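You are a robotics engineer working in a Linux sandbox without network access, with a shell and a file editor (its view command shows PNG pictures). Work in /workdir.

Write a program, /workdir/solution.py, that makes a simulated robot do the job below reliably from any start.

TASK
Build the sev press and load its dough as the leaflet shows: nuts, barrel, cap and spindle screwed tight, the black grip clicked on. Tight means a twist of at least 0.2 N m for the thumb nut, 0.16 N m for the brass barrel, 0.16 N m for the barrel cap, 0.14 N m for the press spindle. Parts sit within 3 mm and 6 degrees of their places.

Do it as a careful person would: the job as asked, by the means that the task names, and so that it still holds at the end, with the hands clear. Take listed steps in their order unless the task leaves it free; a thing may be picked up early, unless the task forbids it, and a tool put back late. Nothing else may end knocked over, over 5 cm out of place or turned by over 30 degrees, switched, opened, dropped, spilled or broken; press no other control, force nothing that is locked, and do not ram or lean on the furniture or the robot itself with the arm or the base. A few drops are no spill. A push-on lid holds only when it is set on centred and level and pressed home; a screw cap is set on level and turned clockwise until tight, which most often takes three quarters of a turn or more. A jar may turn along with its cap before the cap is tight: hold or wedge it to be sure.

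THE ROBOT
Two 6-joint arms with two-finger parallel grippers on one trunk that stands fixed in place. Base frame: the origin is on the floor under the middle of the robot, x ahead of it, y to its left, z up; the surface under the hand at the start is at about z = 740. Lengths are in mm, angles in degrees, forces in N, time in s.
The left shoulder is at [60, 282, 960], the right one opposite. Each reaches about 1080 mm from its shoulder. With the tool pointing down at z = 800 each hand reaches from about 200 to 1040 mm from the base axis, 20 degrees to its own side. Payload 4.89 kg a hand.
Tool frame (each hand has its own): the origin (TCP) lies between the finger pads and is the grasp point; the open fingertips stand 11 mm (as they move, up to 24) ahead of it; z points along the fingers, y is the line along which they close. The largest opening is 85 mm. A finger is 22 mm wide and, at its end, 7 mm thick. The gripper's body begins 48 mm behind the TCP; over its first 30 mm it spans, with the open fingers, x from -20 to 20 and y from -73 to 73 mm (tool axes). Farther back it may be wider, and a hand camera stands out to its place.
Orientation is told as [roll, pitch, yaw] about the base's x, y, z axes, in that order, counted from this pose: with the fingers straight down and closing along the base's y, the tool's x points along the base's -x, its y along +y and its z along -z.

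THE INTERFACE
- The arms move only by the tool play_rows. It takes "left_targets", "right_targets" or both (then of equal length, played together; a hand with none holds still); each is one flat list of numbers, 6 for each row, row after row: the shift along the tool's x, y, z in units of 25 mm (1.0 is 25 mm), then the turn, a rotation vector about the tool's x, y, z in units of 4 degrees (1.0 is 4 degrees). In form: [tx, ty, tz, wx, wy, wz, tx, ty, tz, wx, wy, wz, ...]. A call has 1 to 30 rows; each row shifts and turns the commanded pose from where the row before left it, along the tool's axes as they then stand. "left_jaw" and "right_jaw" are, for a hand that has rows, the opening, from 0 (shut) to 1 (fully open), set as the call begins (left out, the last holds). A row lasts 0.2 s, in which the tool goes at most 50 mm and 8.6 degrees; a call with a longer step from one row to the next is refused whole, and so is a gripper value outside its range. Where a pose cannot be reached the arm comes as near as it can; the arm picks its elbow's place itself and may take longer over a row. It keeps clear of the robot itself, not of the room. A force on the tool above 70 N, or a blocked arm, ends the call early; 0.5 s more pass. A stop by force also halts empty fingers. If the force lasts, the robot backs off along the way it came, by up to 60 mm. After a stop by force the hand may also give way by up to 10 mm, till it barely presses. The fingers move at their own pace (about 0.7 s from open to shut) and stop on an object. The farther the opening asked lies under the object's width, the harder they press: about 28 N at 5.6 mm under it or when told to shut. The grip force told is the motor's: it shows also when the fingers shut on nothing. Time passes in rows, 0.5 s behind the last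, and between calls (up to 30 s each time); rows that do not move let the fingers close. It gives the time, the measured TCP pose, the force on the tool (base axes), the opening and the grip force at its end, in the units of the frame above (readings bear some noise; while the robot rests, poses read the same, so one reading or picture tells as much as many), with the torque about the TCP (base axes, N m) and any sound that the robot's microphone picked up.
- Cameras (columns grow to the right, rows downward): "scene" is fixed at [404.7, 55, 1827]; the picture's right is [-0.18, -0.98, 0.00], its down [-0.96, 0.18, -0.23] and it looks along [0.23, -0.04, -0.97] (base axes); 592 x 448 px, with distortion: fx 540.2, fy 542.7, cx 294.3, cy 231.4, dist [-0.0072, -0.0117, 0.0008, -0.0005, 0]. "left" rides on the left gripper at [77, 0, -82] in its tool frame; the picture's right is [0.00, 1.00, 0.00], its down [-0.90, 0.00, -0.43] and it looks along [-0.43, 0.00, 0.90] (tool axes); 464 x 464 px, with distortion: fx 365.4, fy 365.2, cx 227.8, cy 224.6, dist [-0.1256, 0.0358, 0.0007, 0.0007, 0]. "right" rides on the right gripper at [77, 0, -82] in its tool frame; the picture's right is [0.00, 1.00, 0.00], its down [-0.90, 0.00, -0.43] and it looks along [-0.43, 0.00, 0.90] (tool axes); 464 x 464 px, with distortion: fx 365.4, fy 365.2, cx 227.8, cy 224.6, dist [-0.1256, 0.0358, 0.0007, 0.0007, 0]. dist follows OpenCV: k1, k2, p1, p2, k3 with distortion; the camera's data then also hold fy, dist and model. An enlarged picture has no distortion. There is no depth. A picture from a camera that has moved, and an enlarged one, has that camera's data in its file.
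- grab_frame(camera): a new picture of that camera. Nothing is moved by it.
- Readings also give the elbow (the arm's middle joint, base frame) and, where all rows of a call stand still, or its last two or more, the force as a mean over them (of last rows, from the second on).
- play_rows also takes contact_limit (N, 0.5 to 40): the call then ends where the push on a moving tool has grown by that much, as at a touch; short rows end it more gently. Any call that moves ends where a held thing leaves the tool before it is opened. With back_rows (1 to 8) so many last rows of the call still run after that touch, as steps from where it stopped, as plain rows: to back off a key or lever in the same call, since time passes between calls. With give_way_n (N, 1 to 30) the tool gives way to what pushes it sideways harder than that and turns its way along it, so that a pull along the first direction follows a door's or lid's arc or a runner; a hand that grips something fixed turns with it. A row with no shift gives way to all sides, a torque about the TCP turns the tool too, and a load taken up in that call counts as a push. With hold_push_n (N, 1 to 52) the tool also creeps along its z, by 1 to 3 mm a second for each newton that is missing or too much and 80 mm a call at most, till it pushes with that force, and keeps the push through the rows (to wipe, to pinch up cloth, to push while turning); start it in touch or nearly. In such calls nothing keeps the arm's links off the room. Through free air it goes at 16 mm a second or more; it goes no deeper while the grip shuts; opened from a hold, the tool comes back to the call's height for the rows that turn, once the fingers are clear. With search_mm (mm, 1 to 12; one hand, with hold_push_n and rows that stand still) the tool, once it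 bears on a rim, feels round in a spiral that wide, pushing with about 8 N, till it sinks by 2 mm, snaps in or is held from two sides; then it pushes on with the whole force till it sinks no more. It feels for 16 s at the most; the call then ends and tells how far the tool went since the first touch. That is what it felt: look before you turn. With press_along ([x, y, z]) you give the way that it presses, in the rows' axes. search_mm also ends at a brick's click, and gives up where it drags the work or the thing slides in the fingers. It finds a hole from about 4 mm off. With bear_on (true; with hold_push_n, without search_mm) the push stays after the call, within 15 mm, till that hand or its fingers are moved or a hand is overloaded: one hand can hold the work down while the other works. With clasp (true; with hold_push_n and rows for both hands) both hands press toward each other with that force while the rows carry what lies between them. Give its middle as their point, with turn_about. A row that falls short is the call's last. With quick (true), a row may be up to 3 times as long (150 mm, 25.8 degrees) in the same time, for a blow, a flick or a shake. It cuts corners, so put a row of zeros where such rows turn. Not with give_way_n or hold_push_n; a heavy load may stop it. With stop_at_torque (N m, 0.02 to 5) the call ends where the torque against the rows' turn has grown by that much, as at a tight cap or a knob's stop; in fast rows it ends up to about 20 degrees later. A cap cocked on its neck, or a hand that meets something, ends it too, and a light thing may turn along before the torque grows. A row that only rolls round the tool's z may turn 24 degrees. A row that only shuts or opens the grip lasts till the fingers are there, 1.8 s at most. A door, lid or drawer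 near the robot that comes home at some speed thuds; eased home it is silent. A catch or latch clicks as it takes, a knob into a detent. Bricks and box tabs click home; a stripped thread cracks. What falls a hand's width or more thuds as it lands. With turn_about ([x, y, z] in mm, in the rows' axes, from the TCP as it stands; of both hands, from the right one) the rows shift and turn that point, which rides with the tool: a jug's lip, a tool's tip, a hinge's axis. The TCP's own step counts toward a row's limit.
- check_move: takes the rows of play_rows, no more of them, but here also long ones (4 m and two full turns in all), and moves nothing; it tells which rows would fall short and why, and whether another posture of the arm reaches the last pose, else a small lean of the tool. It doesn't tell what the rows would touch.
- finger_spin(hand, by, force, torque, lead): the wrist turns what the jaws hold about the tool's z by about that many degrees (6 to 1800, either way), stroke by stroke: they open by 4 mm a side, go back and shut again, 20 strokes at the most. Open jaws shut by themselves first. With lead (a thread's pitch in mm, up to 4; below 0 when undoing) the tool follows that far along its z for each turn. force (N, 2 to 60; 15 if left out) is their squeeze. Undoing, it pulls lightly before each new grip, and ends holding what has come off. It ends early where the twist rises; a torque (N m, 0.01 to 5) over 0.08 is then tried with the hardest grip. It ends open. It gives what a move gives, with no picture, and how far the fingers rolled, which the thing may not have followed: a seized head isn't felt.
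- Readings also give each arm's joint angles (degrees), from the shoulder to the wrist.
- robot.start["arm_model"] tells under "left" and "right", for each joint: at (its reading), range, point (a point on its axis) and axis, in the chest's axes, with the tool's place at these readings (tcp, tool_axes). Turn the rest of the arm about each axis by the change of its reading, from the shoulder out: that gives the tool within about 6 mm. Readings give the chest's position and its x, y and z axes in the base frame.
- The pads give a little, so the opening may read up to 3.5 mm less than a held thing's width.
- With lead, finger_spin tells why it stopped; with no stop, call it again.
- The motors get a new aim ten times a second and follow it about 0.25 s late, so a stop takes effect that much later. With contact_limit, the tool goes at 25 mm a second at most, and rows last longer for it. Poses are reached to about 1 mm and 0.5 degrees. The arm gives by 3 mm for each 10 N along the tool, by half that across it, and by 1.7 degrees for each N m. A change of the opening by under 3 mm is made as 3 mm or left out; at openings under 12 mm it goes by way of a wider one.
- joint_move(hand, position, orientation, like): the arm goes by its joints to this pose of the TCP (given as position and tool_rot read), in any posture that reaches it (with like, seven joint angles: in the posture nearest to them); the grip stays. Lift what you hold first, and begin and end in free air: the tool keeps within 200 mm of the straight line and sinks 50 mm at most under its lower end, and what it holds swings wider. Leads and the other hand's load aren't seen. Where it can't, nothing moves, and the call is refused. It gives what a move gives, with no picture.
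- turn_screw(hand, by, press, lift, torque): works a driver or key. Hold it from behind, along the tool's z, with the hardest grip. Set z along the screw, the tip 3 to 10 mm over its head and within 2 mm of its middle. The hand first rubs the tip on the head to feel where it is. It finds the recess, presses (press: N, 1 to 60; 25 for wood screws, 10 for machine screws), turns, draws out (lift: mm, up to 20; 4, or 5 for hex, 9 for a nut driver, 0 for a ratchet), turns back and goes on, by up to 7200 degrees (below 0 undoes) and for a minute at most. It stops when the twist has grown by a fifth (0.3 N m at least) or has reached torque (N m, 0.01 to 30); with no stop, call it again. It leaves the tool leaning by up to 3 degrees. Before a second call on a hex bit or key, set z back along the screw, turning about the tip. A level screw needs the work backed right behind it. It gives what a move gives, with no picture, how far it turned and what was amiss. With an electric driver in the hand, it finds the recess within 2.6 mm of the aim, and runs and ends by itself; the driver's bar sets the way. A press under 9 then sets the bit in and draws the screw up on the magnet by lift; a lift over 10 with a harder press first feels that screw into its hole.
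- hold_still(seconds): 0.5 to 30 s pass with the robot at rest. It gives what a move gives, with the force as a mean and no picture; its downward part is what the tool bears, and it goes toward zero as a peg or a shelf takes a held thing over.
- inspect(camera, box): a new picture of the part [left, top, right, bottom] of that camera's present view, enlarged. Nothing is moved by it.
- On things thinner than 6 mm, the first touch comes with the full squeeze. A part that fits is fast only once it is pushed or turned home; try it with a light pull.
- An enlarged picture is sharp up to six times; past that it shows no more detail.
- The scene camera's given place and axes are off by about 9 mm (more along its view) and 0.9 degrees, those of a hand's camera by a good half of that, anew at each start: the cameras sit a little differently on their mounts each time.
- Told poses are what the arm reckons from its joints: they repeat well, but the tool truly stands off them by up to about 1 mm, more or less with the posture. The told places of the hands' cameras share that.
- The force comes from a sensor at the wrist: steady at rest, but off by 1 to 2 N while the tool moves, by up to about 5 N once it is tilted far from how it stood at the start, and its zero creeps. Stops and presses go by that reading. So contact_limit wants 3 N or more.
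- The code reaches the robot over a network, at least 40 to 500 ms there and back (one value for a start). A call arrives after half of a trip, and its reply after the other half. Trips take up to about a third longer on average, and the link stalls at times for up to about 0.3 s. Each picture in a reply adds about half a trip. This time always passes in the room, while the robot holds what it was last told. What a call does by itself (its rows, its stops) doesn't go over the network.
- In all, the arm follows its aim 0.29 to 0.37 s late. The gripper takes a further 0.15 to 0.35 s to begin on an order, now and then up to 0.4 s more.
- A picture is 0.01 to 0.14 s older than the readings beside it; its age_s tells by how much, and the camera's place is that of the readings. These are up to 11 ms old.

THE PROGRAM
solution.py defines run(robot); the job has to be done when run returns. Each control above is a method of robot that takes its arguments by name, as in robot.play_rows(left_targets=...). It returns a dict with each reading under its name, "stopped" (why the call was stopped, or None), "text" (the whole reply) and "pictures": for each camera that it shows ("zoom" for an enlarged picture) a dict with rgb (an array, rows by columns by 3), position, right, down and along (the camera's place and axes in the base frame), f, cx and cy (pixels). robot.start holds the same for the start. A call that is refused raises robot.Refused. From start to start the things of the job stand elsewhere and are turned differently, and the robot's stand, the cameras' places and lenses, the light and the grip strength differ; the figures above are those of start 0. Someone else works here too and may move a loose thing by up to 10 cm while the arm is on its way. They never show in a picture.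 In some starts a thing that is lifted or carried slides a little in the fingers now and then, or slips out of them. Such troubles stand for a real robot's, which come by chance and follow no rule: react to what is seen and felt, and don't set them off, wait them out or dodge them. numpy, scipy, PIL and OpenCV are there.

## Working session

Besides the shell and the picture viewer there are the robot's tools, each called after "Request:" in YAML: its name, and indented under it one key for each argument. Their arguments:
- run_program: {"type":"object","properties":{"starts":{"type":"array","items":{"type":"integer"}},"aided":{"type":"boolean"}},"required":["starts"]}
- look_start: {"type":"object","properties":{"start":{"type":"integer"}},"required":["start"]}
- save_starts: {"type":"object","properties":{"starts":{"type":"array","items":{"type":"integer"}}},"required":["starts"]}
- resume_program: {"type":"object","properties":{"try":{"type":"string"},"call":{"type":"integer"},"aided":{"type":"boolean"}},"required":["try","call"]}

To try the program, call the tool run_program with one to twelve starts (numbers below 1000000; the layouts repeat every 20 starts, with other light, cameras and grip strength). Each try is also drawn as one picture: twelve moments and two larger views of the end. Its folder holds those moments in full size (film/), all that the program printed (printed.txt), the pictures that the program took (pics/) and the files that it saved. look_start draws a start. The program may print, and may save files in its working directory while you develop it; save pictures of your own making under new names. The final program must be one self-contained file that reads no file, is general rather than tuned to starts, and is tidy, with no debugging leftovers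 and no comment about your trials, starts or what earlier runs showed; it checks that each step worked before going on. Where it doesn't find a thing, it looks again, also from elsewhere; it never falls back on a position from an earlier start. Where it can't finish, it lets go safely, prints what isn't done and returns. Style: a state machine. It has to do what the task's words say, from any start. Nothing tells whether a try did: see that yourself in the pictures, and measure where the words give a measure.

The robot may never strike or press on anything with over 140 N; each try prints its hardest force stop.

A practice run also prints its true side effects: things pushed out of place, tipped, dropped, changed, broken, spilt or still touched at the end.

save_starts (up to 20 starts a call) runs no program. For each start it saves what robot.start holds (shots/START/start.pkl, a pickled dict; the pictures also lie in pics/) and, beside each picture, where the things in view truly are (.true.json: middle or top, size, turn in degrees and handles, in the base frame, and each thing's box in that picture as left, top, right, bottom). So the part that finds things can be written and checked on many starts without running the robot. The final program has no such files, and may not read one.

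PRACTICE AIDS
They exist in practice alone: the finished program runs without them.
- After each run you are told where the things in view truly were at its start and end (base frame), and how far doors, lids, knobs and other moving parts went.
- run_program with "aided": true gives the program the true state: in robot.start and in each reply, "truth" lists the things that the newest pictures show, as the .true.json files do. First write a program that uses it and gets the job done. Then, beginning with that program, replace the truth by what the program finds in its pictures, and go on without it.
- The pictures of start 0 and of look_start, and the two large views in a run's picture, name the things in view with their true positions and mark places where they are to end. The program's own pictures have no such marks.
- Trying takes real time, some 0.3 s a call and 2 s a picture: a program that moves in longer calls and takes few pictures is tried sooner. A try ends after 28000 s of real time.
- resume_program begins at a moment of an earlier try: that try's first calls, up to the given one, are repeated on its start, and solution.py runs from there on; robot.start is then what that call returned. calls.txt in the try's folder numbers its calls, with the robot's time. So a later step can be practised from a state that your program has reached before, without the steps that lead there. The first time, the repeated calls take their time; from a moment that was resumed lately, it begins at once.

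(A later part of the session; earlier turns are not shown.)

```bash
cd /workdir; ls; md5sum solution.py final_031.py; cat build.sh; cat both.sh; wc -l src/*; diff -r src src_031
```

```text
both.sh
build.sh
cams.pkl
data.py
dev.py
e1.py
e2.py
ed.py
exp
fin.py
final_022.py
final_031.py
geo.pkl
geo1.py
geo2.py
geo3.py
geo4.py
inner.py
last.sh
lg.sh
lib0.py
mock.py
mock0.py
mont.py
mounts0.pkl
ov.py
pics
runs
shots
solution.py
src
src_014
src_018
src_020
src_021
src_022
src_026
src_027
src_030
src_031
st.py
start0
sum.py
survey.py
survey.txt
t1.py
t10.py
t11.py
t12.py
t13.py
t14.py
t15.py
t16.py
t2.py
t20.py
t21.py
t22.py
t23.py
t24.py
t25.py
t26.py
t27.py
t28.py
t29.py
t3.py
t30.py
t31.py
t32.py
t33.py
t34.py
t35.py
t36.py
t37.py
t38.py
t39.py
t4.py
t40.py
t41.py
t42.py
t43.py
t44.py
t45.py
t46.py
t47.py
t48.py
t5.py
t6.py
t7.py
t8.py
t9.py
tw.py
v
vis0.py
2fcc7eaf22347d2d2f925884747ba55f  solution.py
2fcc7eaf22347d2d2f925884747ba55f  final_031.py
#!/bin/bash
# build.sh [dev [statefile]] : dev adds the logging wrapper
cd /workdir; cat src/[a-i]_*.py > solution.py
if [ -n "$1" ]; then cat exp/debug.py >> solution.py; sed -i 's/print(f"{self.step.shape.name}: fitted")/pass/' solution.py; fi
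if [ "$1" = fault ]; then cat exp/fault.py >> solution.py; fi
if [ -n "$2" ]; then sed -i "s|^RESUME=None|RESUME='$2'|; s|def run(self):|def run(self, state=None):|; s|^        state = self.survey|        state = state or self.survey|" solution.py; fi
python -c "import runpy;runpy.run_path('solution.py')"
#!/bin/bash
export OMP_NUM_THREADS=1 OPENBLAS_NUM_THREADS=1; (python $1 0 1 2 3 6 10 > v/o1.txt 2>&1 & python $1 12 13 14 15 16 18 > v/o2.txt 2>&1; wait); cat v/o1.txt v/o2.txt
    94 src/a_head.py
   259 src/b_shapes.py
   190 src/c_vision.py
   234 src/d_arm.py
   296 src/e_survey.py
   136 src/f_world.py
    63 src/g_calib.py
   236 src/h_plan.py
   582 src/i_job.py
  2090 total
diff -r src/e_survey.py src_031/e_survey.py
280c280
<         """The likeliest part of that shape near one of the spots, or None."""
---
>         """The likeliest part of that shape near one of the spots, as a list of one or none."""
282c282
<         return max(finds, key=lambda item: item.score * item.support, default=None)
---
>         return sorted(finds, key=lambda item: item.score * item.support)[-1:]
diff -r src/i_job.py src_031/i_job.py
158,161c158
<         may_have_fallen, self.part, self.unsure = self.unsure, None, False
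<         if self.at is not None:
<             return self.check
<         if may_have_fallen:
---
>         if self.unsure:
163,166c160,163
<             self.part = top.find_fallen(shape, world.press.pose.apply(perches(self.step)), self.mistaken)
<             if self.part and (found < wanted.count(shape) or self.part.score > CLEAR_SCORE):
<                 return self.search_press
<         return self.locate
---
>             fallen = top.find_fallen(shape, world.press.pose.apply(perches(self.step)), self.mistaken)
>             world.loose += [item for item in fallen if found < wanted.count(shape) or item.score > CLEAR_SCORE]
>         self.part, self.unsure = None, False
>         return self.locate if self.at is None else self.check
184,192d180
<     def search_press(self):
<         """Tells whether the part has fallen onto the press; from afar, the press itself can look like it."""
<         self.world.loose.append(self.part)
<         next_state = self.examine(self.visits[self.search_press])
<         if next_state is None:
<             self.world.loose.remove(self.part)
<             self.mistaken.append(self.part)
<         return next_state or self.locate
< 
194,196c182,184
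<         """Chooses a loose part for this step and makes sure of it."""
<         world = self.world
<         candidates = [item for item in world.loose if item.shape is self.step.shape]
---
>         """Looks closely at the part from two sides, and chooses the hand and the grasp."""
>         world, shape = self.world, self.step.shape
>         candidates = [item for item in world.loose if item.shape is shape]
203,210c191
<         next_state = self.examine(self.visits[self.locate])
<         if next_state is None:
<             raise Setback("it is not where it was seen")
<         return next_state
< 
<     def examine(self, attempt):
<         """Chooses a hand and looks closely at the part from two sides. Returns the next state if the part is there."""
<         world, part, shape = self.world, self.part, self.step.shape
---
>         part = self.part
214c195
<         spins = ((60, -60), (150, 30), (-30, -150))[(attempt - 1) % 3]
---
>         spins = ((60, -60), (150, 30), (-30, -150))[(self.visits[self.locate] - 1) % 3]
220c201
<         least = convincing_score(shape) - 0.14 - 0.012 * attempt
---
>         least = convincing_score(shape) - 0.14 - 0.012 * self.visits[self.locate]
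225,226c206,207
<         if seen.score < least or seen.support < 40 or any(seen.overlaps(item) for item in world.fitted):
<             return None
---
>         if seen.score < least or any(seen.overlaps(item) for item in world.fitted):
>             raise Setback("it is not where it was seen")
337c318
<         return self.survey if self.unsure or toppled or self.visits[self.set_down] > 2 else self.locate
---
>         return self.survey if self.unsure or toppled else self.locate
552,553c533
<         hard_to_take = self.failed == self.pick and self.visits[self.pick] > 2
<         if (hard_to_take or self.failed in (self.locate, self.search_press)) and self.part in self.world.loose:
---
>         if self.failed in (self.locate, self.pick) and self.part in self.world.loose:
```

```bash
cd /workdir; cat mock.py
```

```text
# kinematic mock with simple seats and faked vision
exec(open('data.py').read())
import sys,traceback
class Refused(Exception): pass
def layout_items(s):
    K=found(s);fur=[i for i in K if i.shape in(BOARD,HOLDER,RAILS,LEAFLET)]
    foot=np.mean([b.pose.p for b in fur if b.shape is BOARD],axis=0)+158*EX
    fur.append(Item(WALL,Pose(foot+185*EX)))
    fits=[Item(SHAPES[n],Pose(p,R),sc) for n,p,R,sc,_,_ in pickle.load(open(f'v/fits{s}.pkl','rb'))]
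    loose=[]
    for t in truth(s):
        sh=NAMES.get(t['name'])
        if sh in(None,BASE): continue
        c=true_middle(t)
        f=[i for i in fits if i.shape is sh and np.linalg.norm(i.middle-c)<12]
        if f: loose.append(f[0])
        else: loose.append(Item(sh,Pose([c[0],c[1],t['foot_top_z'][0]],turn(EZ,t['yaw']+(0 if sh is CRADLE else 0)))))
    if '-i' in sys.argv:
        for i in loose:
            if i.shape in(DISH,CRADLE,DIE,CAP,GRIP,BARREL) and i.shape.name.split()[-1] not in os.environ.get('SKIP',''):
                low=i.lowest;m=i.middle;R=turn(EZ,bearing(i.pose.R[:,0]))@turn(EY,180)
                if i.shape is CRADLE: m=np.array([500,330,0.]) if s%2 else m;low=740 if s%2 else 757
                i.pose=Pose([m[0],m[1],low+i.shape.height],R)
    return true_base(s),fur,loose
class Sim:
    Refused=Refused
    def __init__(s,n):
        s.start=pickle.load(open(f'/workdir/shots/{n}/start.pkl','rb'));s.r=dict(s.start);s.r.update(stopped=None,text='');s.t=0;s.calls=0
        s.base,s.fur,s.loose=layout_items(n);s.items=[Item(BASE,s.base)]+s.loose
        s.H={}
        for h in('left','right'):
            s.H[h]=dict(pose=Pose(s.r[h+'_position'],Rotation.from_euler('xyz',s.r[h+'_tool_rot'],degrees=True).as_matrix()@TOOL_DOWN),w=85.,g=0,held=None,T=0)
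        s.turned={};s.warn=set()
    def rep(s,**k):
        s.calls+=1;s.r['t']=round(s.t,1);s.r.pop('heard',None);s.r['stopped']=None
        for h,H in s.H.items():
            s.r[h+'_position']=H['pose'].p.round(1).tolist();s.r[h+'_tool_rot']=Rotation.from_matrix(H['pose'].R@TOOL_DOWN).as_euler('xyz',degrees=True).round(1).tolist()
            s.r[h+'_gripper_width']=round(H['w'],1);s.r[h+'_gripper_force']=H['g'];s.r[h+'_ft_torque']=[0,0,H['T']]
        s.r.update(k);return dict(s.r)
    def seat(s,it):
        if it.shape in REVERSIBLE and it.pose.tilt>170:
            F=Pose(it.shape.height*EZ,turn(EX,180));it.pose=it.pose@F
            for H in s.H.values():
                if H['held'] and H['held'][0] is it: H['held']=(it,H['held'][1]@F)
        loc=s.base.local(it.pose.p)
        for st in STEPS:
            if st.shape is it.shape and np.linalg.norm(loc[:2]-st.at[:2])<2.5 and it.pose.tilt<6: return st
    def floor(s,it):
        st=s.seat(it)
        if st: return 740+st.rest-(s.turned.get(it,0)/360*st.thread.pitch if st.thread else 0)-it.pose.p[2]
        return 740-it.lowest
    def jaw(s,H,w):
        if H['held'] and w>H['w']:
            it=H['held'][0];H['held']=None;H['T']=0;st=s.seat(it);d=s.floor(it)
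            if d<-3 and not(st and -d<st.drop+2): print('      !! dropped',it.shape.name,round(d,1))
            it.pose=it.pose.moved(d*EZ)
            if not it.shape.can_lie and 20<it.pose.tilt<90:
                print('      topple',it.shape.name,'from',round(it.pose.tilt),'lift',round(-d,1))
                it.pose=Pose([*(it.middle-unit(it.pose.axis*[1,1,0])*.7*it.shape.radius)[:2],740],swing(it.pose.axis,EZ)@it.pose.R)
            if not it.shape.can_lie and 90<it.pose.tilt<160:
                it.pose=Pose([*(it.middle+unit(it.pose.axis*[1,1,0])*.7*it.shape.radius)[:2],740+it.shape.height],swing(it.pose.axis,-EZ)@it.pose.R)
            if st:
                it.pose=Pose([*s.base.apply(st.at)[:2],it.pose.p[2]],swing(it.pose.axis,EZ)@it.pose.R)
        if H['held']: return
        if w<H['w']:
            best=None
            for it in s.items[1:]:
                if it.gap(H['pose'].p)>60: continue
                cl=np.vstack([x.surface(1.) for x in it.shape.solids])
                L=H['pose'].local(it.pose.apply(cl));tip=fingertip_lead(H['w']-10)
                m=(abs(L[:,0])<11)&(L[:,2]<tip-.3)&(L[:,2]>tip-38)&(abs(L[:,1])<H['w']/2+1)
                if m.any():
                    wd=np.ptp(L[m,1]);m=m&(L[:,2]<fingertip_lead(wd)-.2)
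                    if m.any() and (best is None or np.ptp(L[m,1])>best[0]): best=(np.ptp(L[m,1]),it,(L[m,1].max()+L[m,1].min())/2)
            if best and best[0]>w:
                wd,it,off=best
                if abs(off)>1.5: print('      !! off centre',it.shape.name,round(off,1))
                H['w']=wd-1;H['g']=2 if it.shape is DOUGH else 28;H['held']=(it,H['pose'].inverse()@it.pose);return
        H['w']=w;H['g']=28 if w==0 else 0
    def collide(s,h,H,pose):
        B=hand_balls(round(H['w']));P=pose.apply(B[:,:3]);r=B[:,3]
        for it in s.items+s.fur:
            if H['held'] and it is H['held'][0]: continue
            if (it.gap(P)-r).min()<0:
                d=(it.distance(P)-r).min()
                if d<-.4: return f'{h} hand in {it.shape.name} {d:.0f}'
            if H['held'] and not s.seat(H['held'][0]):
                c=(pose@H['held'][1]).apply(H['held'][0].shape.cloud)
                if it.gap(c).min()<0 and it.distance(c).min()<-2.5: return f'{H["held"][0].shape.name} in {it.shape.name}'
        if (P[:,2]-r).min()<739.7: return f'{h} hand in table'
        o=s.H['left' if h=='right' else 'right']['pose']
        if np.linalg.norm(o.p-pose.p)<230: return 'hands close'
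    def play_rows(s,**k):
        stopped=None;extra={};n=0
        for h,H in s.H.items():
            if h+'_targets' not in k: continue
            rows=np.array(k[h+'_targets']).reshape(-1,6)*([25]*3+[4]*3);assert 1<=len(rows)<=30
            for w in rows:
                if np.linalg.norm(w[:3])>50 or np.linalg.norm(w[3:])>max(8.6,24*(not np.any(w[:5]))): raise Refused(str(w))
            if h+'_jaw' in k: assert 0<=k[h+'_jaw']<=1;s.jaw(H,85*k[h+'_jaw'])
            if 'hold_push_n' in k and H['held']:
                it=H['held'][0];d=s.floor(it)
                if d>-20: H['pose']=H['pose'].moved(d*EZ);it.pose=H['pose']@H['held'][1]
            if k.get('hold_push_n',0)>25 and H['w']==0:
                g=[i for i in s.items if i.shape is GRIP][0];g.pose=Pose([*g.pose.p[:2],924],g.pose.R);extra['heard']='a click'
            about=Pose(k.get('turn_about',(0,0,0)))
            for w in rows:
                sub=max(1,int(np.linalg.norm(w[:3])/(0.5 if 'contact_limit' in k else 12)));n+=max(1,np.linalg.norm(w[:3])/5) if 'contact_limit' in k else 1
                for j in range(sub):
                    Rs=Rotation.from_rotvec(w[3:]/sub,degrees=True).as_matrix()
                    back=Rotation.from_rotvec(-w[3:]/sub*j,degrees=True).as_matrix()
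                    new=H['pose']@about@Pose(back@w[:3]/sub,Rs)@about.inverse()
                    if ARMS[h].posture(new).margin<-3 and (h,'reach') not in s.warn: s.warn.add((h,'reach'));print('      !! out of reach',h,new.p.round(),ARMS[h].posture(new).angles.round())
                    if H['held']:
                        s.seat(H['held'][0]);it,rel=H['held'];old=it.pose;it.pose=new@rel;st=s.seat(it)
                        if st and st.thread and it.pose.p[2]<740+st.rest+5:
                            a=-rotvec(it.pose.R@old.R.T)[2];tot=(st.rest-st.home)/st.thread.pitch*360
                            if s.floor(it)>-1.5 or s.turned.get(it,0)>10:
                                s.turned[it]=min(max(s.turned.get(it,0)+a,0),tot)
                                if s.turned[it]>10 and new.p[2]-H['pose'].p[2]>.2: it.pose=old;stopped='touch';break
                                new=new.moved(s.floor(it)*EZ);it.pose=new@rel
                                H['T']=.02+max(0,s.turned[it]-tot+30)*.01
                                if H['T']>k.get('stop_at_torque',9): H['pose']=new;stopped='torque';break
                        elif s.floor(it)>0 and new.p[2]<H['pose'].p[2]-.01:
                            if 'contact_limit' not in k: print('      !! pressed',it.shape.name)
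                            it.pose=old;stopped='touch';break
                    c=s.collide(h,H,new)
                    if c and 'contact_limit' in k:
                        print('      (touch)',c) if 'black hand' not in c else 0;stopped='touch'
                        if H['held']: it.pose=old
                        break
                    if c and c not in s.warn: s.warn.add(c);print('      !!',c,new.p.round(),STATE[0])
                    H['pose']=new
                if stopped: break
        s.t+=.9+.2*n/sum(h+'_targets' in k for h in s.H);return s.rep(stopped=stopped,**extra)
    def finger_spin(s,hand,by,force,lead):
        H=s.H[hand];it,rel=H['held'];s.turned[it]=0;H['pose']=H['pose'].moved(8*EZ);it.pose=H['pose']@rel;print('      undo');return s.rep()
    def inspect(s,camera,box):
        assert 0<=box[0]<box[2]<=464 and 0<=box[1]<box[3]<=464,box
        s.t+=.5;return dict(s.rep(),pictures={'zoom':None})
class View:
    def __init__(s,p,arm): s.hand=arm.name;s.told=Pose()
    def mottling(s,*a): return 0
def fit(shape,views,pose,*a,**k):
    if shape.name=='press': return Item(shape,SIM.base,.8,100)
    mid=pose.apply(shape.middle)
    it=min((i for i in SIM.items if i.shape is shape),key=lambda i:np.linalg.norm(i.middle-mid))
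    if np.linalg.norm(it.middle-mid)>25: return Item(shape,pose,.1,0)
    ax=it.pose.axis
    if shape in REVERSIBLE and ax@pose.axis<0: ax=-ax
    R=swing(pose.axis,ax)@pose.R
    if shape.period:
        a=rotvec(R.T@it.pose.R)[2];R=R@turn(EZ,wrap(a,shape.period))
    return Item(shape,Pose(it.middle-R@shape.middle,R),.8,100)
def best_fit(shape,views,guesses,*a,**k): return fit(shape,views,k.get('prior') or guesses[0])
def recognise(item,views,g,occ): return fit(item.shape,views,item.pose)
def calibrate(views,guess): return np.zeros(6),Item(BASE,SIM.base,.8)
class TopView:
    def __init__(s,*a): pass
    def find_press(s,shape,last=None): return Item(shape,SIM.base)
    def find_furniture(s): return list(SIM.fur)
    def explain(s,i): pass
    def find_cloths(s): return None
    def find_fallen(s,*a): return []
    def find_parts(s,shapes,unlike): return [Item(i.shape,i.pose,.7) for i in SIM.loose if not SIM.seat(i) and i.shape in shapes]
STATE=['']
V='-v' in sys.argv
def wrapstate(name):
    f=getattr(Job,name)
    def g(self,*a):
        STATE[0]=name;t=time.process_time()
        try: return f(self,*a)
        finally:
            dt=time.process_time()-t;LOG.append(f'{name}'+(f'/{self.arm.name[0]}' if name=='pick' else '')+(f'({dt:.0f}s)' if dt>4 else ''))
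    g.__name__=name;setattr(Job,name,g)
for n in 'survey locate pick set_down fit_part start_thread screw click try_grip check look_back recover finish give_up'.split(): wrapstate(n)
_next=Job.next_step
def nxt(self):
    L=[l for l in LOG if l not in('locate','fit_part','check','start_thread','screw','click')]
    if V or len(L)>1 or len(LOG)>7: print(f'   {self.step.shape.name} t{SIM.t:.0f}:',' '.join(LOG))
    LOG.clear()
    import io
    with contextlib.redirect_stdout(io.StringIO()): return _next(self)
Job.next_step=nxt
_pg=plan_grasp
def plan_grasp(world,arm,item,*a):
    g=_pg(world,arm,item,*a)
    if g and (V or item.pose.tilt>3 or g.hold.tilt<179):
        tool=g.pose@g.hold.inverse();LOG.append(f'[tilt{item.pose.tilt:.0f} tool{180-tool.tilt:.0f} lean{180-g.hold.tilt:.0f} w{g.band.width} h{g.band.height} open{g.opening:.0f}]')
    return g
if '-k' in sys.argv:
    _tv=World.travel
    def travel(self,arm,goal,opening=None):
        if arm.load and job.step.over and job.step not in DONE and (job.step.shape is not SLEEVE or job.step is STEPS[2]):
            DONE.add(job.step);H=SIM.H[arm.name];it=H['held'][0];_tv(self,arm,goal,opening);H['held']=None;H['w']=0
            it.pose=Pose([480,SIM.base.p[1]+40,740]);u=[i for i in SIM.items if i.shape is job.step.over][0]
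            if u.shape is DISH: u.pose=Pose(u.pose.p+11*heading(random.uniform(0,360))+2*EZ,turn(EX,7)@u.pose.R)
            else: u.pose=Pose([520,SIM.base.p[1]-90,740])
            arm.play([STILL]);raise Setback('injected')
        return _tv(self,arm,goal,opening)
    World.travel=travel;DONE=set();import random
if '-f' in sys.argv: exec(open('exp/fault.py').read());P_DROP=0;P_UNDO=.3
for n in [int(a) for a in sys.argv[1:] if a[0]!='-']:
    print('== layout',n);DONE=set();SIM=Sim(n);LOG=[];job=Job(SIM);ARMS={a.name:a for a in job.arms};SIM.log=print;'-f' in sys.argv and faults(SIM,job);t0=time.time()
    try: job.run()
    except Exception: traceback.print_exc(limit=-4)
    print('  ',' '.join(LOG),f'| sim {SIM.t:.0f}s calls {SIM.calls} real {time.time()-t0:.0f}s')
```

```bash
cd /workdir; cat src/i_job.py
```

```text
# ---------------------------------------------------------------- the job

MOST_VISITS = 12  # to any one state, for any one step
DOUGH_OPENING = 34.5  # holds it lightly, and does not spoil it even if the fingers overshoot


class Job:
    """The state machine. Each state is a method that returns the next state."""

    def __init__(self, robot):
        self.robot, readings = robot, dict(robot.start)
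        self.arms = [Arm(robot, name, readings) for name in ("left", "right")]
        self.arm, self.parked, self.calibrated = self.arms[0], set(), False
        self.world, self.steps = World(), list(STEPS)
        self.all_visits = collections.defaultdict(collections.Counter)
        self.begin_step()

    def begin_step(self):
        self.visits = self.all_visits[self.step if self.steps else None]
        self.part, self.views, self.mistaken = None, [], []
        self.failed = None  # the state in which the last setback came
        self.at = None  # where over the base the part has been offered to its seat
        self.turned = 0.0  # since its thread took
        self.fast = False  # screwed tight or clicked on
        self.unsure = False  # whether things may lie elsewhere than they were last seen
        self.knocked = False  # whether the part may have hit the one below it

    @property
    def step(self):
        return self.steps[0]

    def run(self):
        state = self.survey
        while state:
            self.visits[state] += 1
            if self.visits[state] > MOST_VISITS:
                return self.give_up()
            try:
                state = state()
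            except Exception as trouble:  # a setback, a refused call, or pictures that nothing can be made of
                print(f"{self.step.shape.name if self.steps else 'end'}: {trouble}")
                self.failed, state = state, self.recover

    # Helpers

    def park(self, arm):
        if arm not in self.parked:
            self.world.travel(arm, Pose([450, 480 * arm.side, TABLE_HEIGHT + 330], TOOL_DOWN), FULL_OPENING)
            self.parked.add(arm)

    def work_with(self, arm):
        for other in self.arms:
            if other is not arm:
                self.park(other)
        self.parked.discard(arm)
        self.arm = arm

    def seat_foot(self, height):
        return self.world.press.pose.apply(self.at + height * EZ)

    def seat_axis(self):
        """Where over the base the seat's axis was last seen."""
        return self.step.at + next(at for shape, at in self.world.built if shape is self.step.seat) * [1, 1, 0]

    def is_seated(self, seen, axis):
        """Whether the part, as seen, is in its place, or stands on its seat and is still to be fastened."""
        step, pose, next_state = self.step, stances(seen)[0], self.once_seated()
        highest = step.entry if next_state != self.next_step and self.visits[next_state] < 4 else step.home
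        offset = self.world.press.pose.local(pose.p) - axis
        return np.linalg.norm(offset[:2]) < 2.7 and step.home - 2.5 < offset[2] < highest + 2.5 and pose.tilt < 5.5

    def once_seated(self):
        """The state that follows when the part is on its seat."""
        if self.step.thread and not self.fast:
            return self.screw
        return self.click if self.step.shape is GRIP and not self.fast else self.next_step

    def fit_again(self):
        """The state that follows when the part has not gone onto its seat: now and then it is taken anew."""
        self.unsure = True
        return self.fit_part if self.visits[self.fit_part] % 3 else self.set_down

    def withdraw(self, distance=APPROACH):
        """Draws the open hand back along its fingers."""
        if self.arm.move(backed_off(self.arm.pose, distance), shift=12):
            raise Setback("the hand is caught")

    def put_down_here(self):
        """Lowers the held part till it touches, and lets go."""
        arm = self.arm
        arm.creep(arm.pose.moved((TABLE_HEIGHT - arm.held.lowest) * EZ))
        arm.let_go(RELEASE_ROOM)
        self.withdraw()

    def see_press(self, views, occluders):
        """Takes the press's pose anew from views of the hand at work."""
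        press = self.world.press
        yaws = range(-9, 10, 3) if self.failed or self.visits[self.fit_part] > 1 else [0]
        guesses = [press.pose @ Pose(R=turn(EZ, yaw)) for yaw in yaws]
        seen = best_fit(press.shape, views, guesses, shift_grid(6, 0, 0.7), 0.8, 2, occluders,
                        leeway=(5, 5, 0.3, 0.05, 0.05, 3))
        if seen.score < 0.3:
            raise Setback("the press is not where it was")
        press.pose = Pose(seen.pose.p, turn(EZ, bearing(seen.pose.R[:, 0])))

    def see_seat(self, view, occluders):
        """Where over the base the seat's axis is; the cradle and all on it have a little play."""
        if self.step.seat is BASE:
            return self.step.at
        fitted = self.world.fitted
        seat = next(item for item in fitted if item.shape is self.step.seat)
        seen = fit(seat.shape, [view], seat.pose, (0.8, 0.5, 0.4, 0.3), leeway=(0.5, 0.5, 0.03, 0.02, 0.02, 0.5),
                   occluders=[*occluders, *[item for item in fitted if item is not seat]])
        trusted = seen.score > 0.4 and np.linalg.norm(seen.pose.p - seat.pose.p) < 1.5
        return self.world.press.pose.local((seen if trusted else seat).pose.p) * [1, 1, 0]

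    def see_load(self, view):
        """Takes the pose of the part in the fingers anew; it may have slid or tipped between the pads."""
        arm, shape, expected = self.arm, self.step.shape, self.arm.held.pose
        if not arm.holds():
            raise Setback("it slipped out of the fingers")
        if shape is DOUGH:  # the grip bends its outline
            return
        firm = fit(shape, [view], expected, leeway=(0.2, 0.2, 0.2, 0.4, 0.4, 30))
        pads = arm.pose @ Pose((fingertip_lead(arm.opening) - 5) * EZ)
        guesses = [pads @ Pose(slid * EZ, turn(EY, tipped)) @ pads.inverse() @ expected @ Pose(R=turn(EZ, yaw))
                   for slid in range(-4, 13, 2) for tipped in (0, -5, 5, -11, 11, -20, 20)
                   for yaw in ((0, -10, 10) if shape is GRIP else (0,))]
        loose = best_fit(shape, [view], guesses, shift_grid(7, 0, 0.5), 0.6, 6, prior=expected,
                         leeway=(8, 2, 8, 2, 15, 30), frame=pads)
        seen = loose if loose.score > firm.score + 0.05 and loose.support > firm.support + 5 else firm
        if seen.score < 0.3:
            raise Setback("the part does not show in the fingers")
        arm.load = Item(shape, arm.pose.inverse() @ seen.pose)

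    # Finding

    def survey(self):
        """Looks over the whole table and finds all that is still loose."""
        world = self.world
        if self.calibrated:
            for arm in self.arms:
                self.park(arm)
        views = survey_views(self.arms, self.visits[self.survey] - 1)
        self.parked = set()
        if not self.calibrated:
            self.calibrate_cameras(views)
        top = TopView(views)
        world.press = top.find_press(world.press.shape, world.press.pose)
        world.furniture = top.find_furniture()
        for item in world.fitted + world.furniture:
            top.explain(item)
        world.cloths = top.find_cloths()
        shape, wanted = self.step.shape, [step.shape for step in self.steps]
        world.loose = top.find_parts(wanted, self.mistaken)
        may_have_fallen, self.part, self.unsure = self.unsure, None, False
        if self.at is not None:
            return self.check
        if may_have_fallen:
            found = sum(item.shape is shape and item.score > CLEAR_SCORE for item in world.loose)
            self.part = top.find_fallen(shape, world.press.pose.apply(perches(self.step)), self.mistaken)
            if self.part and (found < wanted.count(shape) or self.part.score > CLEAR_SCORE):
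                return self.search_press
        return self.locate

    def calibrate_cameras(self, views):
        world, top = self.world, TopView(views)
        world.press, world.furniture = top.find_press(BASE), top.find_furniture()
        self.parked = {self.arms[0]}  # the survey ends with it well aside
        for arm in reversed(self.arms):
            self.work_with(arm)
            guess = Pose([*world.press.pose.p[:2], TABLE_HEIGHT], turn(EZ, bearing(world.press.pose.R[:, 0])))
            mount, base = calibrate(calibration_views(world, arm), guess)
            if base.score < 0.55:
                raise Setback("the base does not show well enough to set the camera by")
            arm.mount, world.press = mount, base
            for view in views:
                if view.hand == arm.name:
                    view.camera = view.told.nudged(mount)
        self.calibrated = True

    def search_press(self):
        """Tells whether the part has fallen onto the press; from afar, the press itself can look like it."""
        self.world.loose.append(self.part)
        next_state = self.examine(self.visits[self.search_press])
        if next_state is None:
            self.world.loose.remove(self.part)
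            self.mistaken.append(self.part)
        return next_state or self.locate

    def locate(self):
        """Chooses a loose part for this step and makes sure of it."""
        world = self.world
        candidates = [item for item in world.loose if item.shape is self.step.shape]
        if not candidates:
            self.mistaken = []
            raise Setback("it is not in sight")
        if self.part not in candidates:
            self.part = max(candidates, key=lambda item: item.score - stances(item)[0].tilt / 600
                            + 0.4 * (item.score > CLEAR_SCORE and world.is_on_press(item)))
        next_state = self.examine(self.visits[self.locate])
        if next_state is None:
            raise Setback("it is not where it was seen")
        return next_state

    def examine(self, attempt):
        """Chooses a hand and looks closely at the part from two sides. Returns the next state if the part is there."""
        world, part, shape = self.world, self.part, self.step.shape
        arms = sorted(self.arms, key=lambda arm: arm.side * (world.press.pose.p[1] - part.middle[1]))
        able = [arm for arm in arms if can_finish(world, arm, self.step) and reaches(arm, part.middle)]
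        self.work_with((able + [arm for arm in arms if reaches(arm, part.middle)] + arms)[0])
        spins = ((60, -60), (150, 30), (-30, -150))[(attempt - 1) % 3]
        self.views = []
        for pose in world.viewpoints(self.arm, part.middle, 105, spins[::1 if self.arm.spin > np.mean(spins) else -1]):
            world.travel(self.arm, pose, FULL_OPENING)
            self.views.append(self.arm.look(part.middle, shape.reach + 18))
        seen = recognise(part, self.views, world.ground_under(part), world.around(part))
        least = convincing_score(shape) - 0.14 - 0.012 * attempt
        if seen.score > least and self.is_seated(seen, self.seat_axis()):
            world.loose.remove(part)
            self.part, self.at = seen, self.seat_axis()
            return self.once_seated()
        if seen.score < least or seen.support < 40 or any(seen.overlaps(item) for item in world.fitted):
            return None
        part.pose, part.score = seen.pose, seen.score
        if world.is_on_press(part):
            self.knocked = True
            return self.pick
        return self.look_back if self.knocked and self.step.over else self.pick

    # Moving a part

    def choose_grasp(self):
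        """A grasp to fit the part with, or else one to set it down upright, or lying, where there is room."""
        world, arm, part, step = self.world, self.arm, self.part, self.step
        if not (self.knocked and step.over):
            grasp = plan_grasp(world, arm, part, 0, step.lean,
                               lambda load, band: plan_fitting(world, arm, step, load, band.width))
            if grasp:
                return grasp, self.fit_part
        spots = world.free_spots(self.arms, part.shape.reach)
        for tilt in resting_tilts(part.shape):
            grasp = plan_grasp(world, arm, part, tilt, 70 if topples(part.shape, tilt) else 58,
                               lambda load, band: plan_setting_down(world, arm, spots, load, band.width, tilt, 2.5))
            if grasp:
                return grasp, self.set_down
        raise Setback("there is no way to take it")

    def pick(self):
        world, arm, part = self.world, self.arm, self.part
        grasp, next_state = self.choose_grasp()
        shape, near = part.shape, world.around(part)
        world.travel(arm, backed_off(grasp.pose @ grasp.hold.inverse(), APPROACH), grasp.opening)
        if abs(arm.opening - grasp.opening) > 2:
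            arm.set_jaws(grasp.opening)
        view = arm.look(part.middle, shape.reach + 8)
        pose = fit(shape, self.views + [view], grasp.pose, (0.8, 0.5, 0.3, 0.3), occluders=near).pose
        still_there = fit(shape, [view], pose, (1, 0.7, 0.4, 0.3), leeway=(1,) * 6, occluders=near)
        if still_there.score < (0.28 if self.visits[self.pick] % 2 else 0.15):
            return self.locate
        tool = pose @ grasp.hold.inverse()
        arm.settle(backed_off(tool, APPROACH), 1.2)
        left = arm.creep(tool)
        if left > 2.5:
            arm.missed.append(tool)
            raise Setback("the fingers met something on the way down")
        arm.settle(backed_off(tool, left + 0.5 if left > 1 else 0), 0.8)
        miss = arm.pose.local(tool.p) * [1, 0, 1]
        arm.load, self.at, self.fast = Item(shape, grasp.hold.moved(miss)), None, False
        if not self.close_on(grasp.band.width):
            arm.load = None
            arm.missed += [tool @ Pose(R=turn(EZ, spin)) for spin in (-24, 0, 24)]
            raise Setback("the fingers did not close on it")
        world.loose.remove(part)
        self.unscrew()
        if arm.move(arm.pose.moved(28 * EZ), shift=7) or not arm.holds():
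            raise Setback("it did not come up with the hand")
        return next_state

    def close_on(self, width):
        """Closes the fingers on the part. Tells whether they hold something about that wide."""
        arm = self.arm
        if self.step.shape is DOUGH:
            arm.set_jaws(width + 3)
            arm.play([STILL], DOUGH_OPENING)
            return 0.75 < arm.resting_squeeze() < 8
        arm.set_jaws(0)
        return arm.holds() and abs(arm.opening - width) < 4.5

    def unscrew(self):
        """Takes the held part off its thread, if it has gone on badly."""
        arm, step = self.arm, self.step
        offset = self.world.press.pose.local(arm.held.pose.p) - step.at
        on_seat = np.linalg.norm(offset[:2]) < 6 and step.home - 5 < offset[2] < step.entry + 4
        if not (step.thread and on_seat and self.resists_pull()):
            return
        for _ in range(6 if arm.load.pose.tilt > 170 else 0):
            arm.call("finger_spin", hand=arm.name, by=-360 * (step.thread.turns + 1), force=40,
                     lead=-step.thread.pitch)
            if arm.holds():
                return
        raise Setback("it does not come off its thread")

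    def resists_pull(self):
        """Whether the held part stays down under a light pull."""
        arm, before = self.arm, self.arm.pose
        arm.move(before.moved(7 * EZ), shift=0.6, contact_limit=6)
        if not arm.holds():
            raise Setback("it slipped out of the fingers")
        return arm.pose.p[2] - before.p[2] < 1.5

    def set_down(self):
        """Puts the held part on the bare table, to take it anew."""
        world, arm, shape = self.world, self.arm, self.step.shape
        spots = world.free_spots(self.arms, shape.reach)
        plans = (plan_setting_down(world, arm, spots, arm.load, arm.opening, tilt, 5)
                 for tilt in resting_tilts(shape) + [180])
        tool = next(filter(None, plans), None)
        if tool is None:
            raise Setback("there is no way to set it down")
        world.travel(arm, tool.moved(25 * EZ))
        self.see_load(arm.look(arm.held.middle, shape.reach + 12))
        tool = tool.moved((TABLE_HEIGHT - Item(shape, tool @ arm.load.pose).lowest) * EZ)
        lift = least_lift(world, arm, tool, arm.opening, 16) or 0
        if arm.creep(tool.moved((lift or -1.5) * EZ), slack=5) > 12:
            world.furniture.append(Item(shape, tool @ arm.load.pose))
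            raise Setback("something lies on the spot for it")
        self.part, self.at = arm.held, None
        toppled = topples(shape, self.part.pose.tilt)
        if toppled:
            self.part.pose = Pose([*self.part.middle[:2], TABLE_HEIGHT])
        arm.let_go(RELEASE_ROOM + 4)
        world.loose.append(self.part)
        self.withdraw()
        return self.survey if self.unsure or toppled or self.visits[self.set_down] > 2 else self.locate

    def fit_part(self):
        """Brings the held part over its seat, looks at both, and lowers it till it sits."""
        world, arm, step = self.world, self.arm, self.step
        above = plan_fitting(world, arm, step, arm.load, arm.opening)
        if above is None:
            return self.set_down
        world.travel(arm, above)
        between = (arm.held.middle + world.press.pose.apply(step.at + step.entry * EZ)) / 2
        close = arm.look(between, min(step.shape.reach, 45) + 22)
        self.see_load(close)
        self.see_press([arm.look(world.press.middle, 110), close], [arm.held])
        self.at, held = self.see_seat(close, [arm.held]), arm.held
        R = swing(held.pose.axis, EZ) @ held.pose.R
        if step.shape is CRADLE:
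            R = turn(EZ, wrap(bearing(world.press.pose.R[:, 0]) - bearing(R[:, 0]), CRADLE.period)) @ R
        tool = Pose(self.seat_foot(step.rest), R) @ arm.load.pose.inverse()
        lift = least_lift(world, arm, tool, arm.opening, step.drop + 1)
        if lift is None:
            return self.set_down
        if step.shape is DISH:
            arm.settle(tool.moved((hover_height(world, step) - step.rest - 10) * EZ), 1.5)
        arm.settle(tool.moved((step.entry + 6 - step.rest) * EZ), 0.4)
        if not self.lower(tool.moved(lift * EZ), expect_touch=lift < 0.6):
            arm.move(tool.moved((step.entry + 15 - step.rest) * EZ), shift=8)
            return self.fit_again()
        if step.thread:
            return self.start_thread
        arm.let_go(RELEASE_ROOM)
        self.withdraw()
        return self.click if step.shape is GRIP else self.check

    def lower(self, goal, expect_touch):
        """Lowers the held part into its seat, feeling round if it catches. Tells whether it got there."""
        arm, step = self.arm, self.step
        beyond = 2.5 if expect_touch else 0.0
        for feeling in (False, True):
            if feeling:
                arm.play([STILL] * 2, hold_push_n=5, search_mm=3, press_along=self.downward())
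            past_entry = self.seat_foot(step.entry - 3)[2] - arm.held.pose.p[2]
            if goal.p[2] - arm.pose.p[2] + 6 < past_entry < -1:
                arm.creep(arm.pose.moved(past_entry * EZ))
            place = arm.pose if feeling else goal
            arm.creep(Pose([*place.p[:2], goal.p[2] - beyond], goal.R), slack=beyond + 2.2)
            if not arm.holds():
                raise Setback("it slipped out of the fingers")
            if arm.pose.p[2] - goal.p[2] < 2.2:
                return True
        return False

    def downward(self):
        return (-self.arm.load.pose.axis).round(4).tolist()

    # Fastening

    def start_thread(self):
        """Presses and turns the part till a light pull shows that its thread has taken."""
        arm, down = self.arm, self.downward()
        rows = [np.r_[0, 0, 0, 7.5 * np.array(down)]] * round(first_turn(arm.load) / 7.5)
        push = dict(hold_push_n=3.5, press_along=down, turn_about=arm.load.pose.p.round(2).tolist())
        for feeling in (False, True):
            if feeling:
                arm.play([-row for row in rows], turn_about=push["turn_about"])
                arm.creep(arm.pose.moved(-10 * EZ), slack=7)
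                arm.play([STILL] * 2, hold_push_n=5, search_mm=3, press_along=down)
            arm.play([STILL] + rows, **push)
            self.part = arm.held
            if self.resists_pull():
                self.turned = first_turn(arm.load)
                straight = arm.load.pose.tilt > 176 and not feeling
                arm.let_go(RELEASE_ROOM + 1)
                if straight:
                    return self.screw
                self.withdraw()
                return self.check
        arm.move(arm.pose.moved(20 * EZ), shift=7)
        return self.fit_again()

    def screw(self):
        """Turns the part, stroke by stroke, till it is tight."""
        arm, step, thread = self.arm, self.step, self.step.thread
        width = BANDS[step.shape][0].width
        height = np.clip(self.world.press.pose.local(self.part.pose.p)[2], step.home, step.rest)
        before, snug, idle, stroke = self.turned, False, [], 2 * SPIN_LIMIT - 6
        while not self.fast and self.turned - before < 360 * (thread.turns + 2.5):
            foot = self.seat_foot(max(height - thread.pitch * (self.turned - before) / 360, step.home))
            tool = arm.spun(coaxial_pose(step.shape, foot), SPIN_LIMIT - 3)
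            if np.linalg.norm(arm.pose.p - tool.p) > 12:
                self.world.travel(arm, backed_off(tool, APPROACH), width + 12)
                if arm.creep(tool) > 2.5:
                    raise Setback("the fingers met something on the way down")
            elif arm.move(tool):
                raise Setback("the open hand was stopped")
            arm.settle(tool, 0.8)
            idle.append(arm.twist)
            arm.set_jaws(0)
            if abs(arm.opening - width) > 4.5:
                raise Setback("it is not between the fingers")
            spin = arm.spin
            if not snug:
                brisk = np.clip(360 * thread.turns - 70 - self.turned, 0, stroke)
                snug = bool(arm.play(rolls(brisk) + rolls(stroke - brisk, 8), hold_push_n=3, stop_at_torque=0.18))
            if snug:
                snug = self.tighten(np.mean(idle))
            self.turned += max(spin - arm.spin, 60)
            arm.let_go(width + 10 - arm.opening)
        self.withdraw()
        return self.check

    def tighten(self, zero):
        """Turns on by small steps to well over the twist asked. Tells whether the thread still feels snug."""
        arm, tight, twists = self.arm, self.step.thread.tight, []
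        while arm.spin > 10 - SPIN_LIMIT:
            arm.play(rolls(4 if twists and twists[-1] > 0.09 else 7))
            twists.append(arm.twist - zero)
            slipping = sum(twist > 0.6 * tight for twist in twists) > 14 and sorted(twists)[-2] > 1.15 * tight
            if twists[-1] > tight + 0.11 or slipping:
                self.fast = True
                return True
            if len(twists) > 7 and max(twists[-8:]) < 0.09:
                return False
        return True

    def click(self):
        """Presses the grip home with the shut fingertips."""
        arm, step = self.arm, self.step
        top = self.seat_foot(step.rest + GRIP.height)
        tool = arm.spun(Pose(top + fingertip_lead(0) * EZ, TOOL_DOWN), np.clip(arm.spin, -140, 140))
        arm.move(tool.moved(14 * EZ), shift=12)
        arm.set_jaws(0)
        if arm.opening > 3 or arm.creep(tool.moved(-4 * EZ), slack=8) > 12:
            raise Setback("the fingertips did not reach its top")
        arm.heard = ""
        for force in (20, 35, 50):
            arm.play([STILL] * 10, hold_push_n=force)
            if "click" in arm.heard or "snap" in arm.heard:
                self.fast = True
                break
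        self.withdraw(20)
        return self.check if self.fast else self.try_grip

    def try_grip(self):
        """No click was heard: a light pull tells whether the grip is on all the same."""
        arm, width = self.arm, BANDS[GRIP][0].width
        tool = arm.spun(coaxial_pose(GRIP, self.seat_foot(self.step.home)), arm.spin)
        arm.set_jaws(width + 14)
        if arm.creep(tool) < 2.5:
            arm.set_jaws(0)
            before = arm.pose
            arm.move(before.moved(3 * EZ), shift=0.3, contact_limit=3)
            self.fast = arm.pose.p[2] - before.p[2] < 1.2
            arm.move(before, shift=1, contact_limit=4)
            arm.let_go(RELEASE_ROOM)
        self.withdraw()
        return self.check

    # Checking, and getting out of trouble

    def check(self):
        """Looks whether the part sits in its place."""
        world, arm, step = self.world, self.arm, self.step
        shape, spin = step.shape, np.clip(arm.spin, -150, 150)
        for turned in (0, 100, 200):
            middle = self.seat_foot(step.home + shape.height / 2)
            pose = world.viewpoints(arm, middle, shape.height / 2 + 70, [wrap(spin - np.sign(spin) * turned, 320)])[0]
            if shape is DOUGH:  # it shows only from straight above the barrel
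                pose = world.viewpoints(arm, middle - 60 * pose.R[:, 0], 105, [arm.posture(pose).spin])[0]
            world.travel(arm, pose, FULL_OPENING)
            view = arm.look(middle, shape.reach + 20)
            self.see_press([arm.look(world.press.middle, 110)], [Item(shape, Pose(self.seat_foot(step.home)))])
            home = Pose(self.seat_foot(step.home), world.press.pose.R)
            self.part = self.see_dough(view, home) if shape is DOUGH else self.see_seated(view, home)
            if self.part.score > 0.35 and self.is_seated(self.part, self.at):
                return self.once_seated()
        self.part, self.at = Item(shape, home), None
        world.loose.append(self.part)
        return self.locate

    def see_seated(self, view, home):
        """The part on its seat's axis, as far down as it has gone."""
        step = self.step
        guesses = [home @ Pose(up * EZ, turn(EZ, yaw)) for up in np.arange(0, step.entry - step.home + 4, 2)
                   for yaw in (range(0, 30, 5) if step.shape is GRIP else [0])]
        return best_fit(step.shape, [view], guesses, shift_grid(2, 0, 0.5), 0.6, occluders=self.world.fitted,
                        prior=home, leeway=(0.3, 0.3, 30, 1, 1, 30))

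    def see_dough(self, view, home):
        """The dough deep in the barrel. It may be dented, and counts as seen only if it hides the die's holes."""
        seen = best_fit(DOUGH, [view], [home], shift_grid(2, 0, 0.5), 0.6, occluders=self.world.fitted, prior=home,
                        leeway=(0.2, 0.2, 0.3, 0.3, 0.3, 30))
        seen.score *= view.mottling(home.apply(DOUGH.height * EZ), 9) < 0.04
        return seen

    def next_step(self):
        self.world.set_built(self.world.built + [(self.step.shape, self.at + self.step.home * EZ)])
        print(f"{self.step.shape.name}: fitted")
        self.steps.pop(0)
        self.begin_step()
        return self.locate if self.steps else self.finish

    def look_back(self):
        """Opens the step of the part below again, to check that part and to set it right if need be."""
        world, step = self.world, next(step for step in STEPS if step.shape is self.step.over)
        self.work_with(max(self.arms, key=lambda arm: (can_finish(world, arm, step), arm is self.arm)))
        world.set_built([(shape, at) for shape, at in world.built if shape is not step.shape])
        self.steps.insert(0, step)
        self.begin_step()
        self.at = self.seat_axis()
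        return self.check

    def recover(self):
        """Frees the hand after a setback and picks the state to go on with."""
        arm, self.unsure = self.arm, True
        self.knocked |= arm.load is not None
        hard_to_take = self.failed == self.pick and self.visits[self.pick] > 2
        if (hard_to_take or self.failed in (self.locate, self.search_press)) and self.part in self.world.loose:
            self.mistaken.append(self.part)
        if arm.holds() and arm.creep(arm.pose.moved(20 * EZ), limit=8) < 15:
            return self.set_down
        arm.let_go(12)
        if arm.pose.p[2] < TABLE_HEIGHT + self.world.press.shape.height + 60:
            arm.creep(backed_off(arm.pose, APPROACH), limit=10)
        if not self.steps:
            return self.finish
        return self.survey if self.at is None or self.failed in (self.check, self.survey) else self.check

    def finish(self):
        for arm in self.arms:
            self.park(arm)
        print("The press is built and loaded.")

    def give_up(self):
        """Puts down what is held, clears the hands and tells what is left."""
        for put_down in (self.set_down, self.put_down_here):
                if self.arm.holds():
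                    put_down()
        for arm in self.arms:
                self.park(arm)
        print("Not done:", ", ".join(step.shape.name for step in self.steps) or "clearing the hands")


def run(robot):
    Job(robot).run()
```

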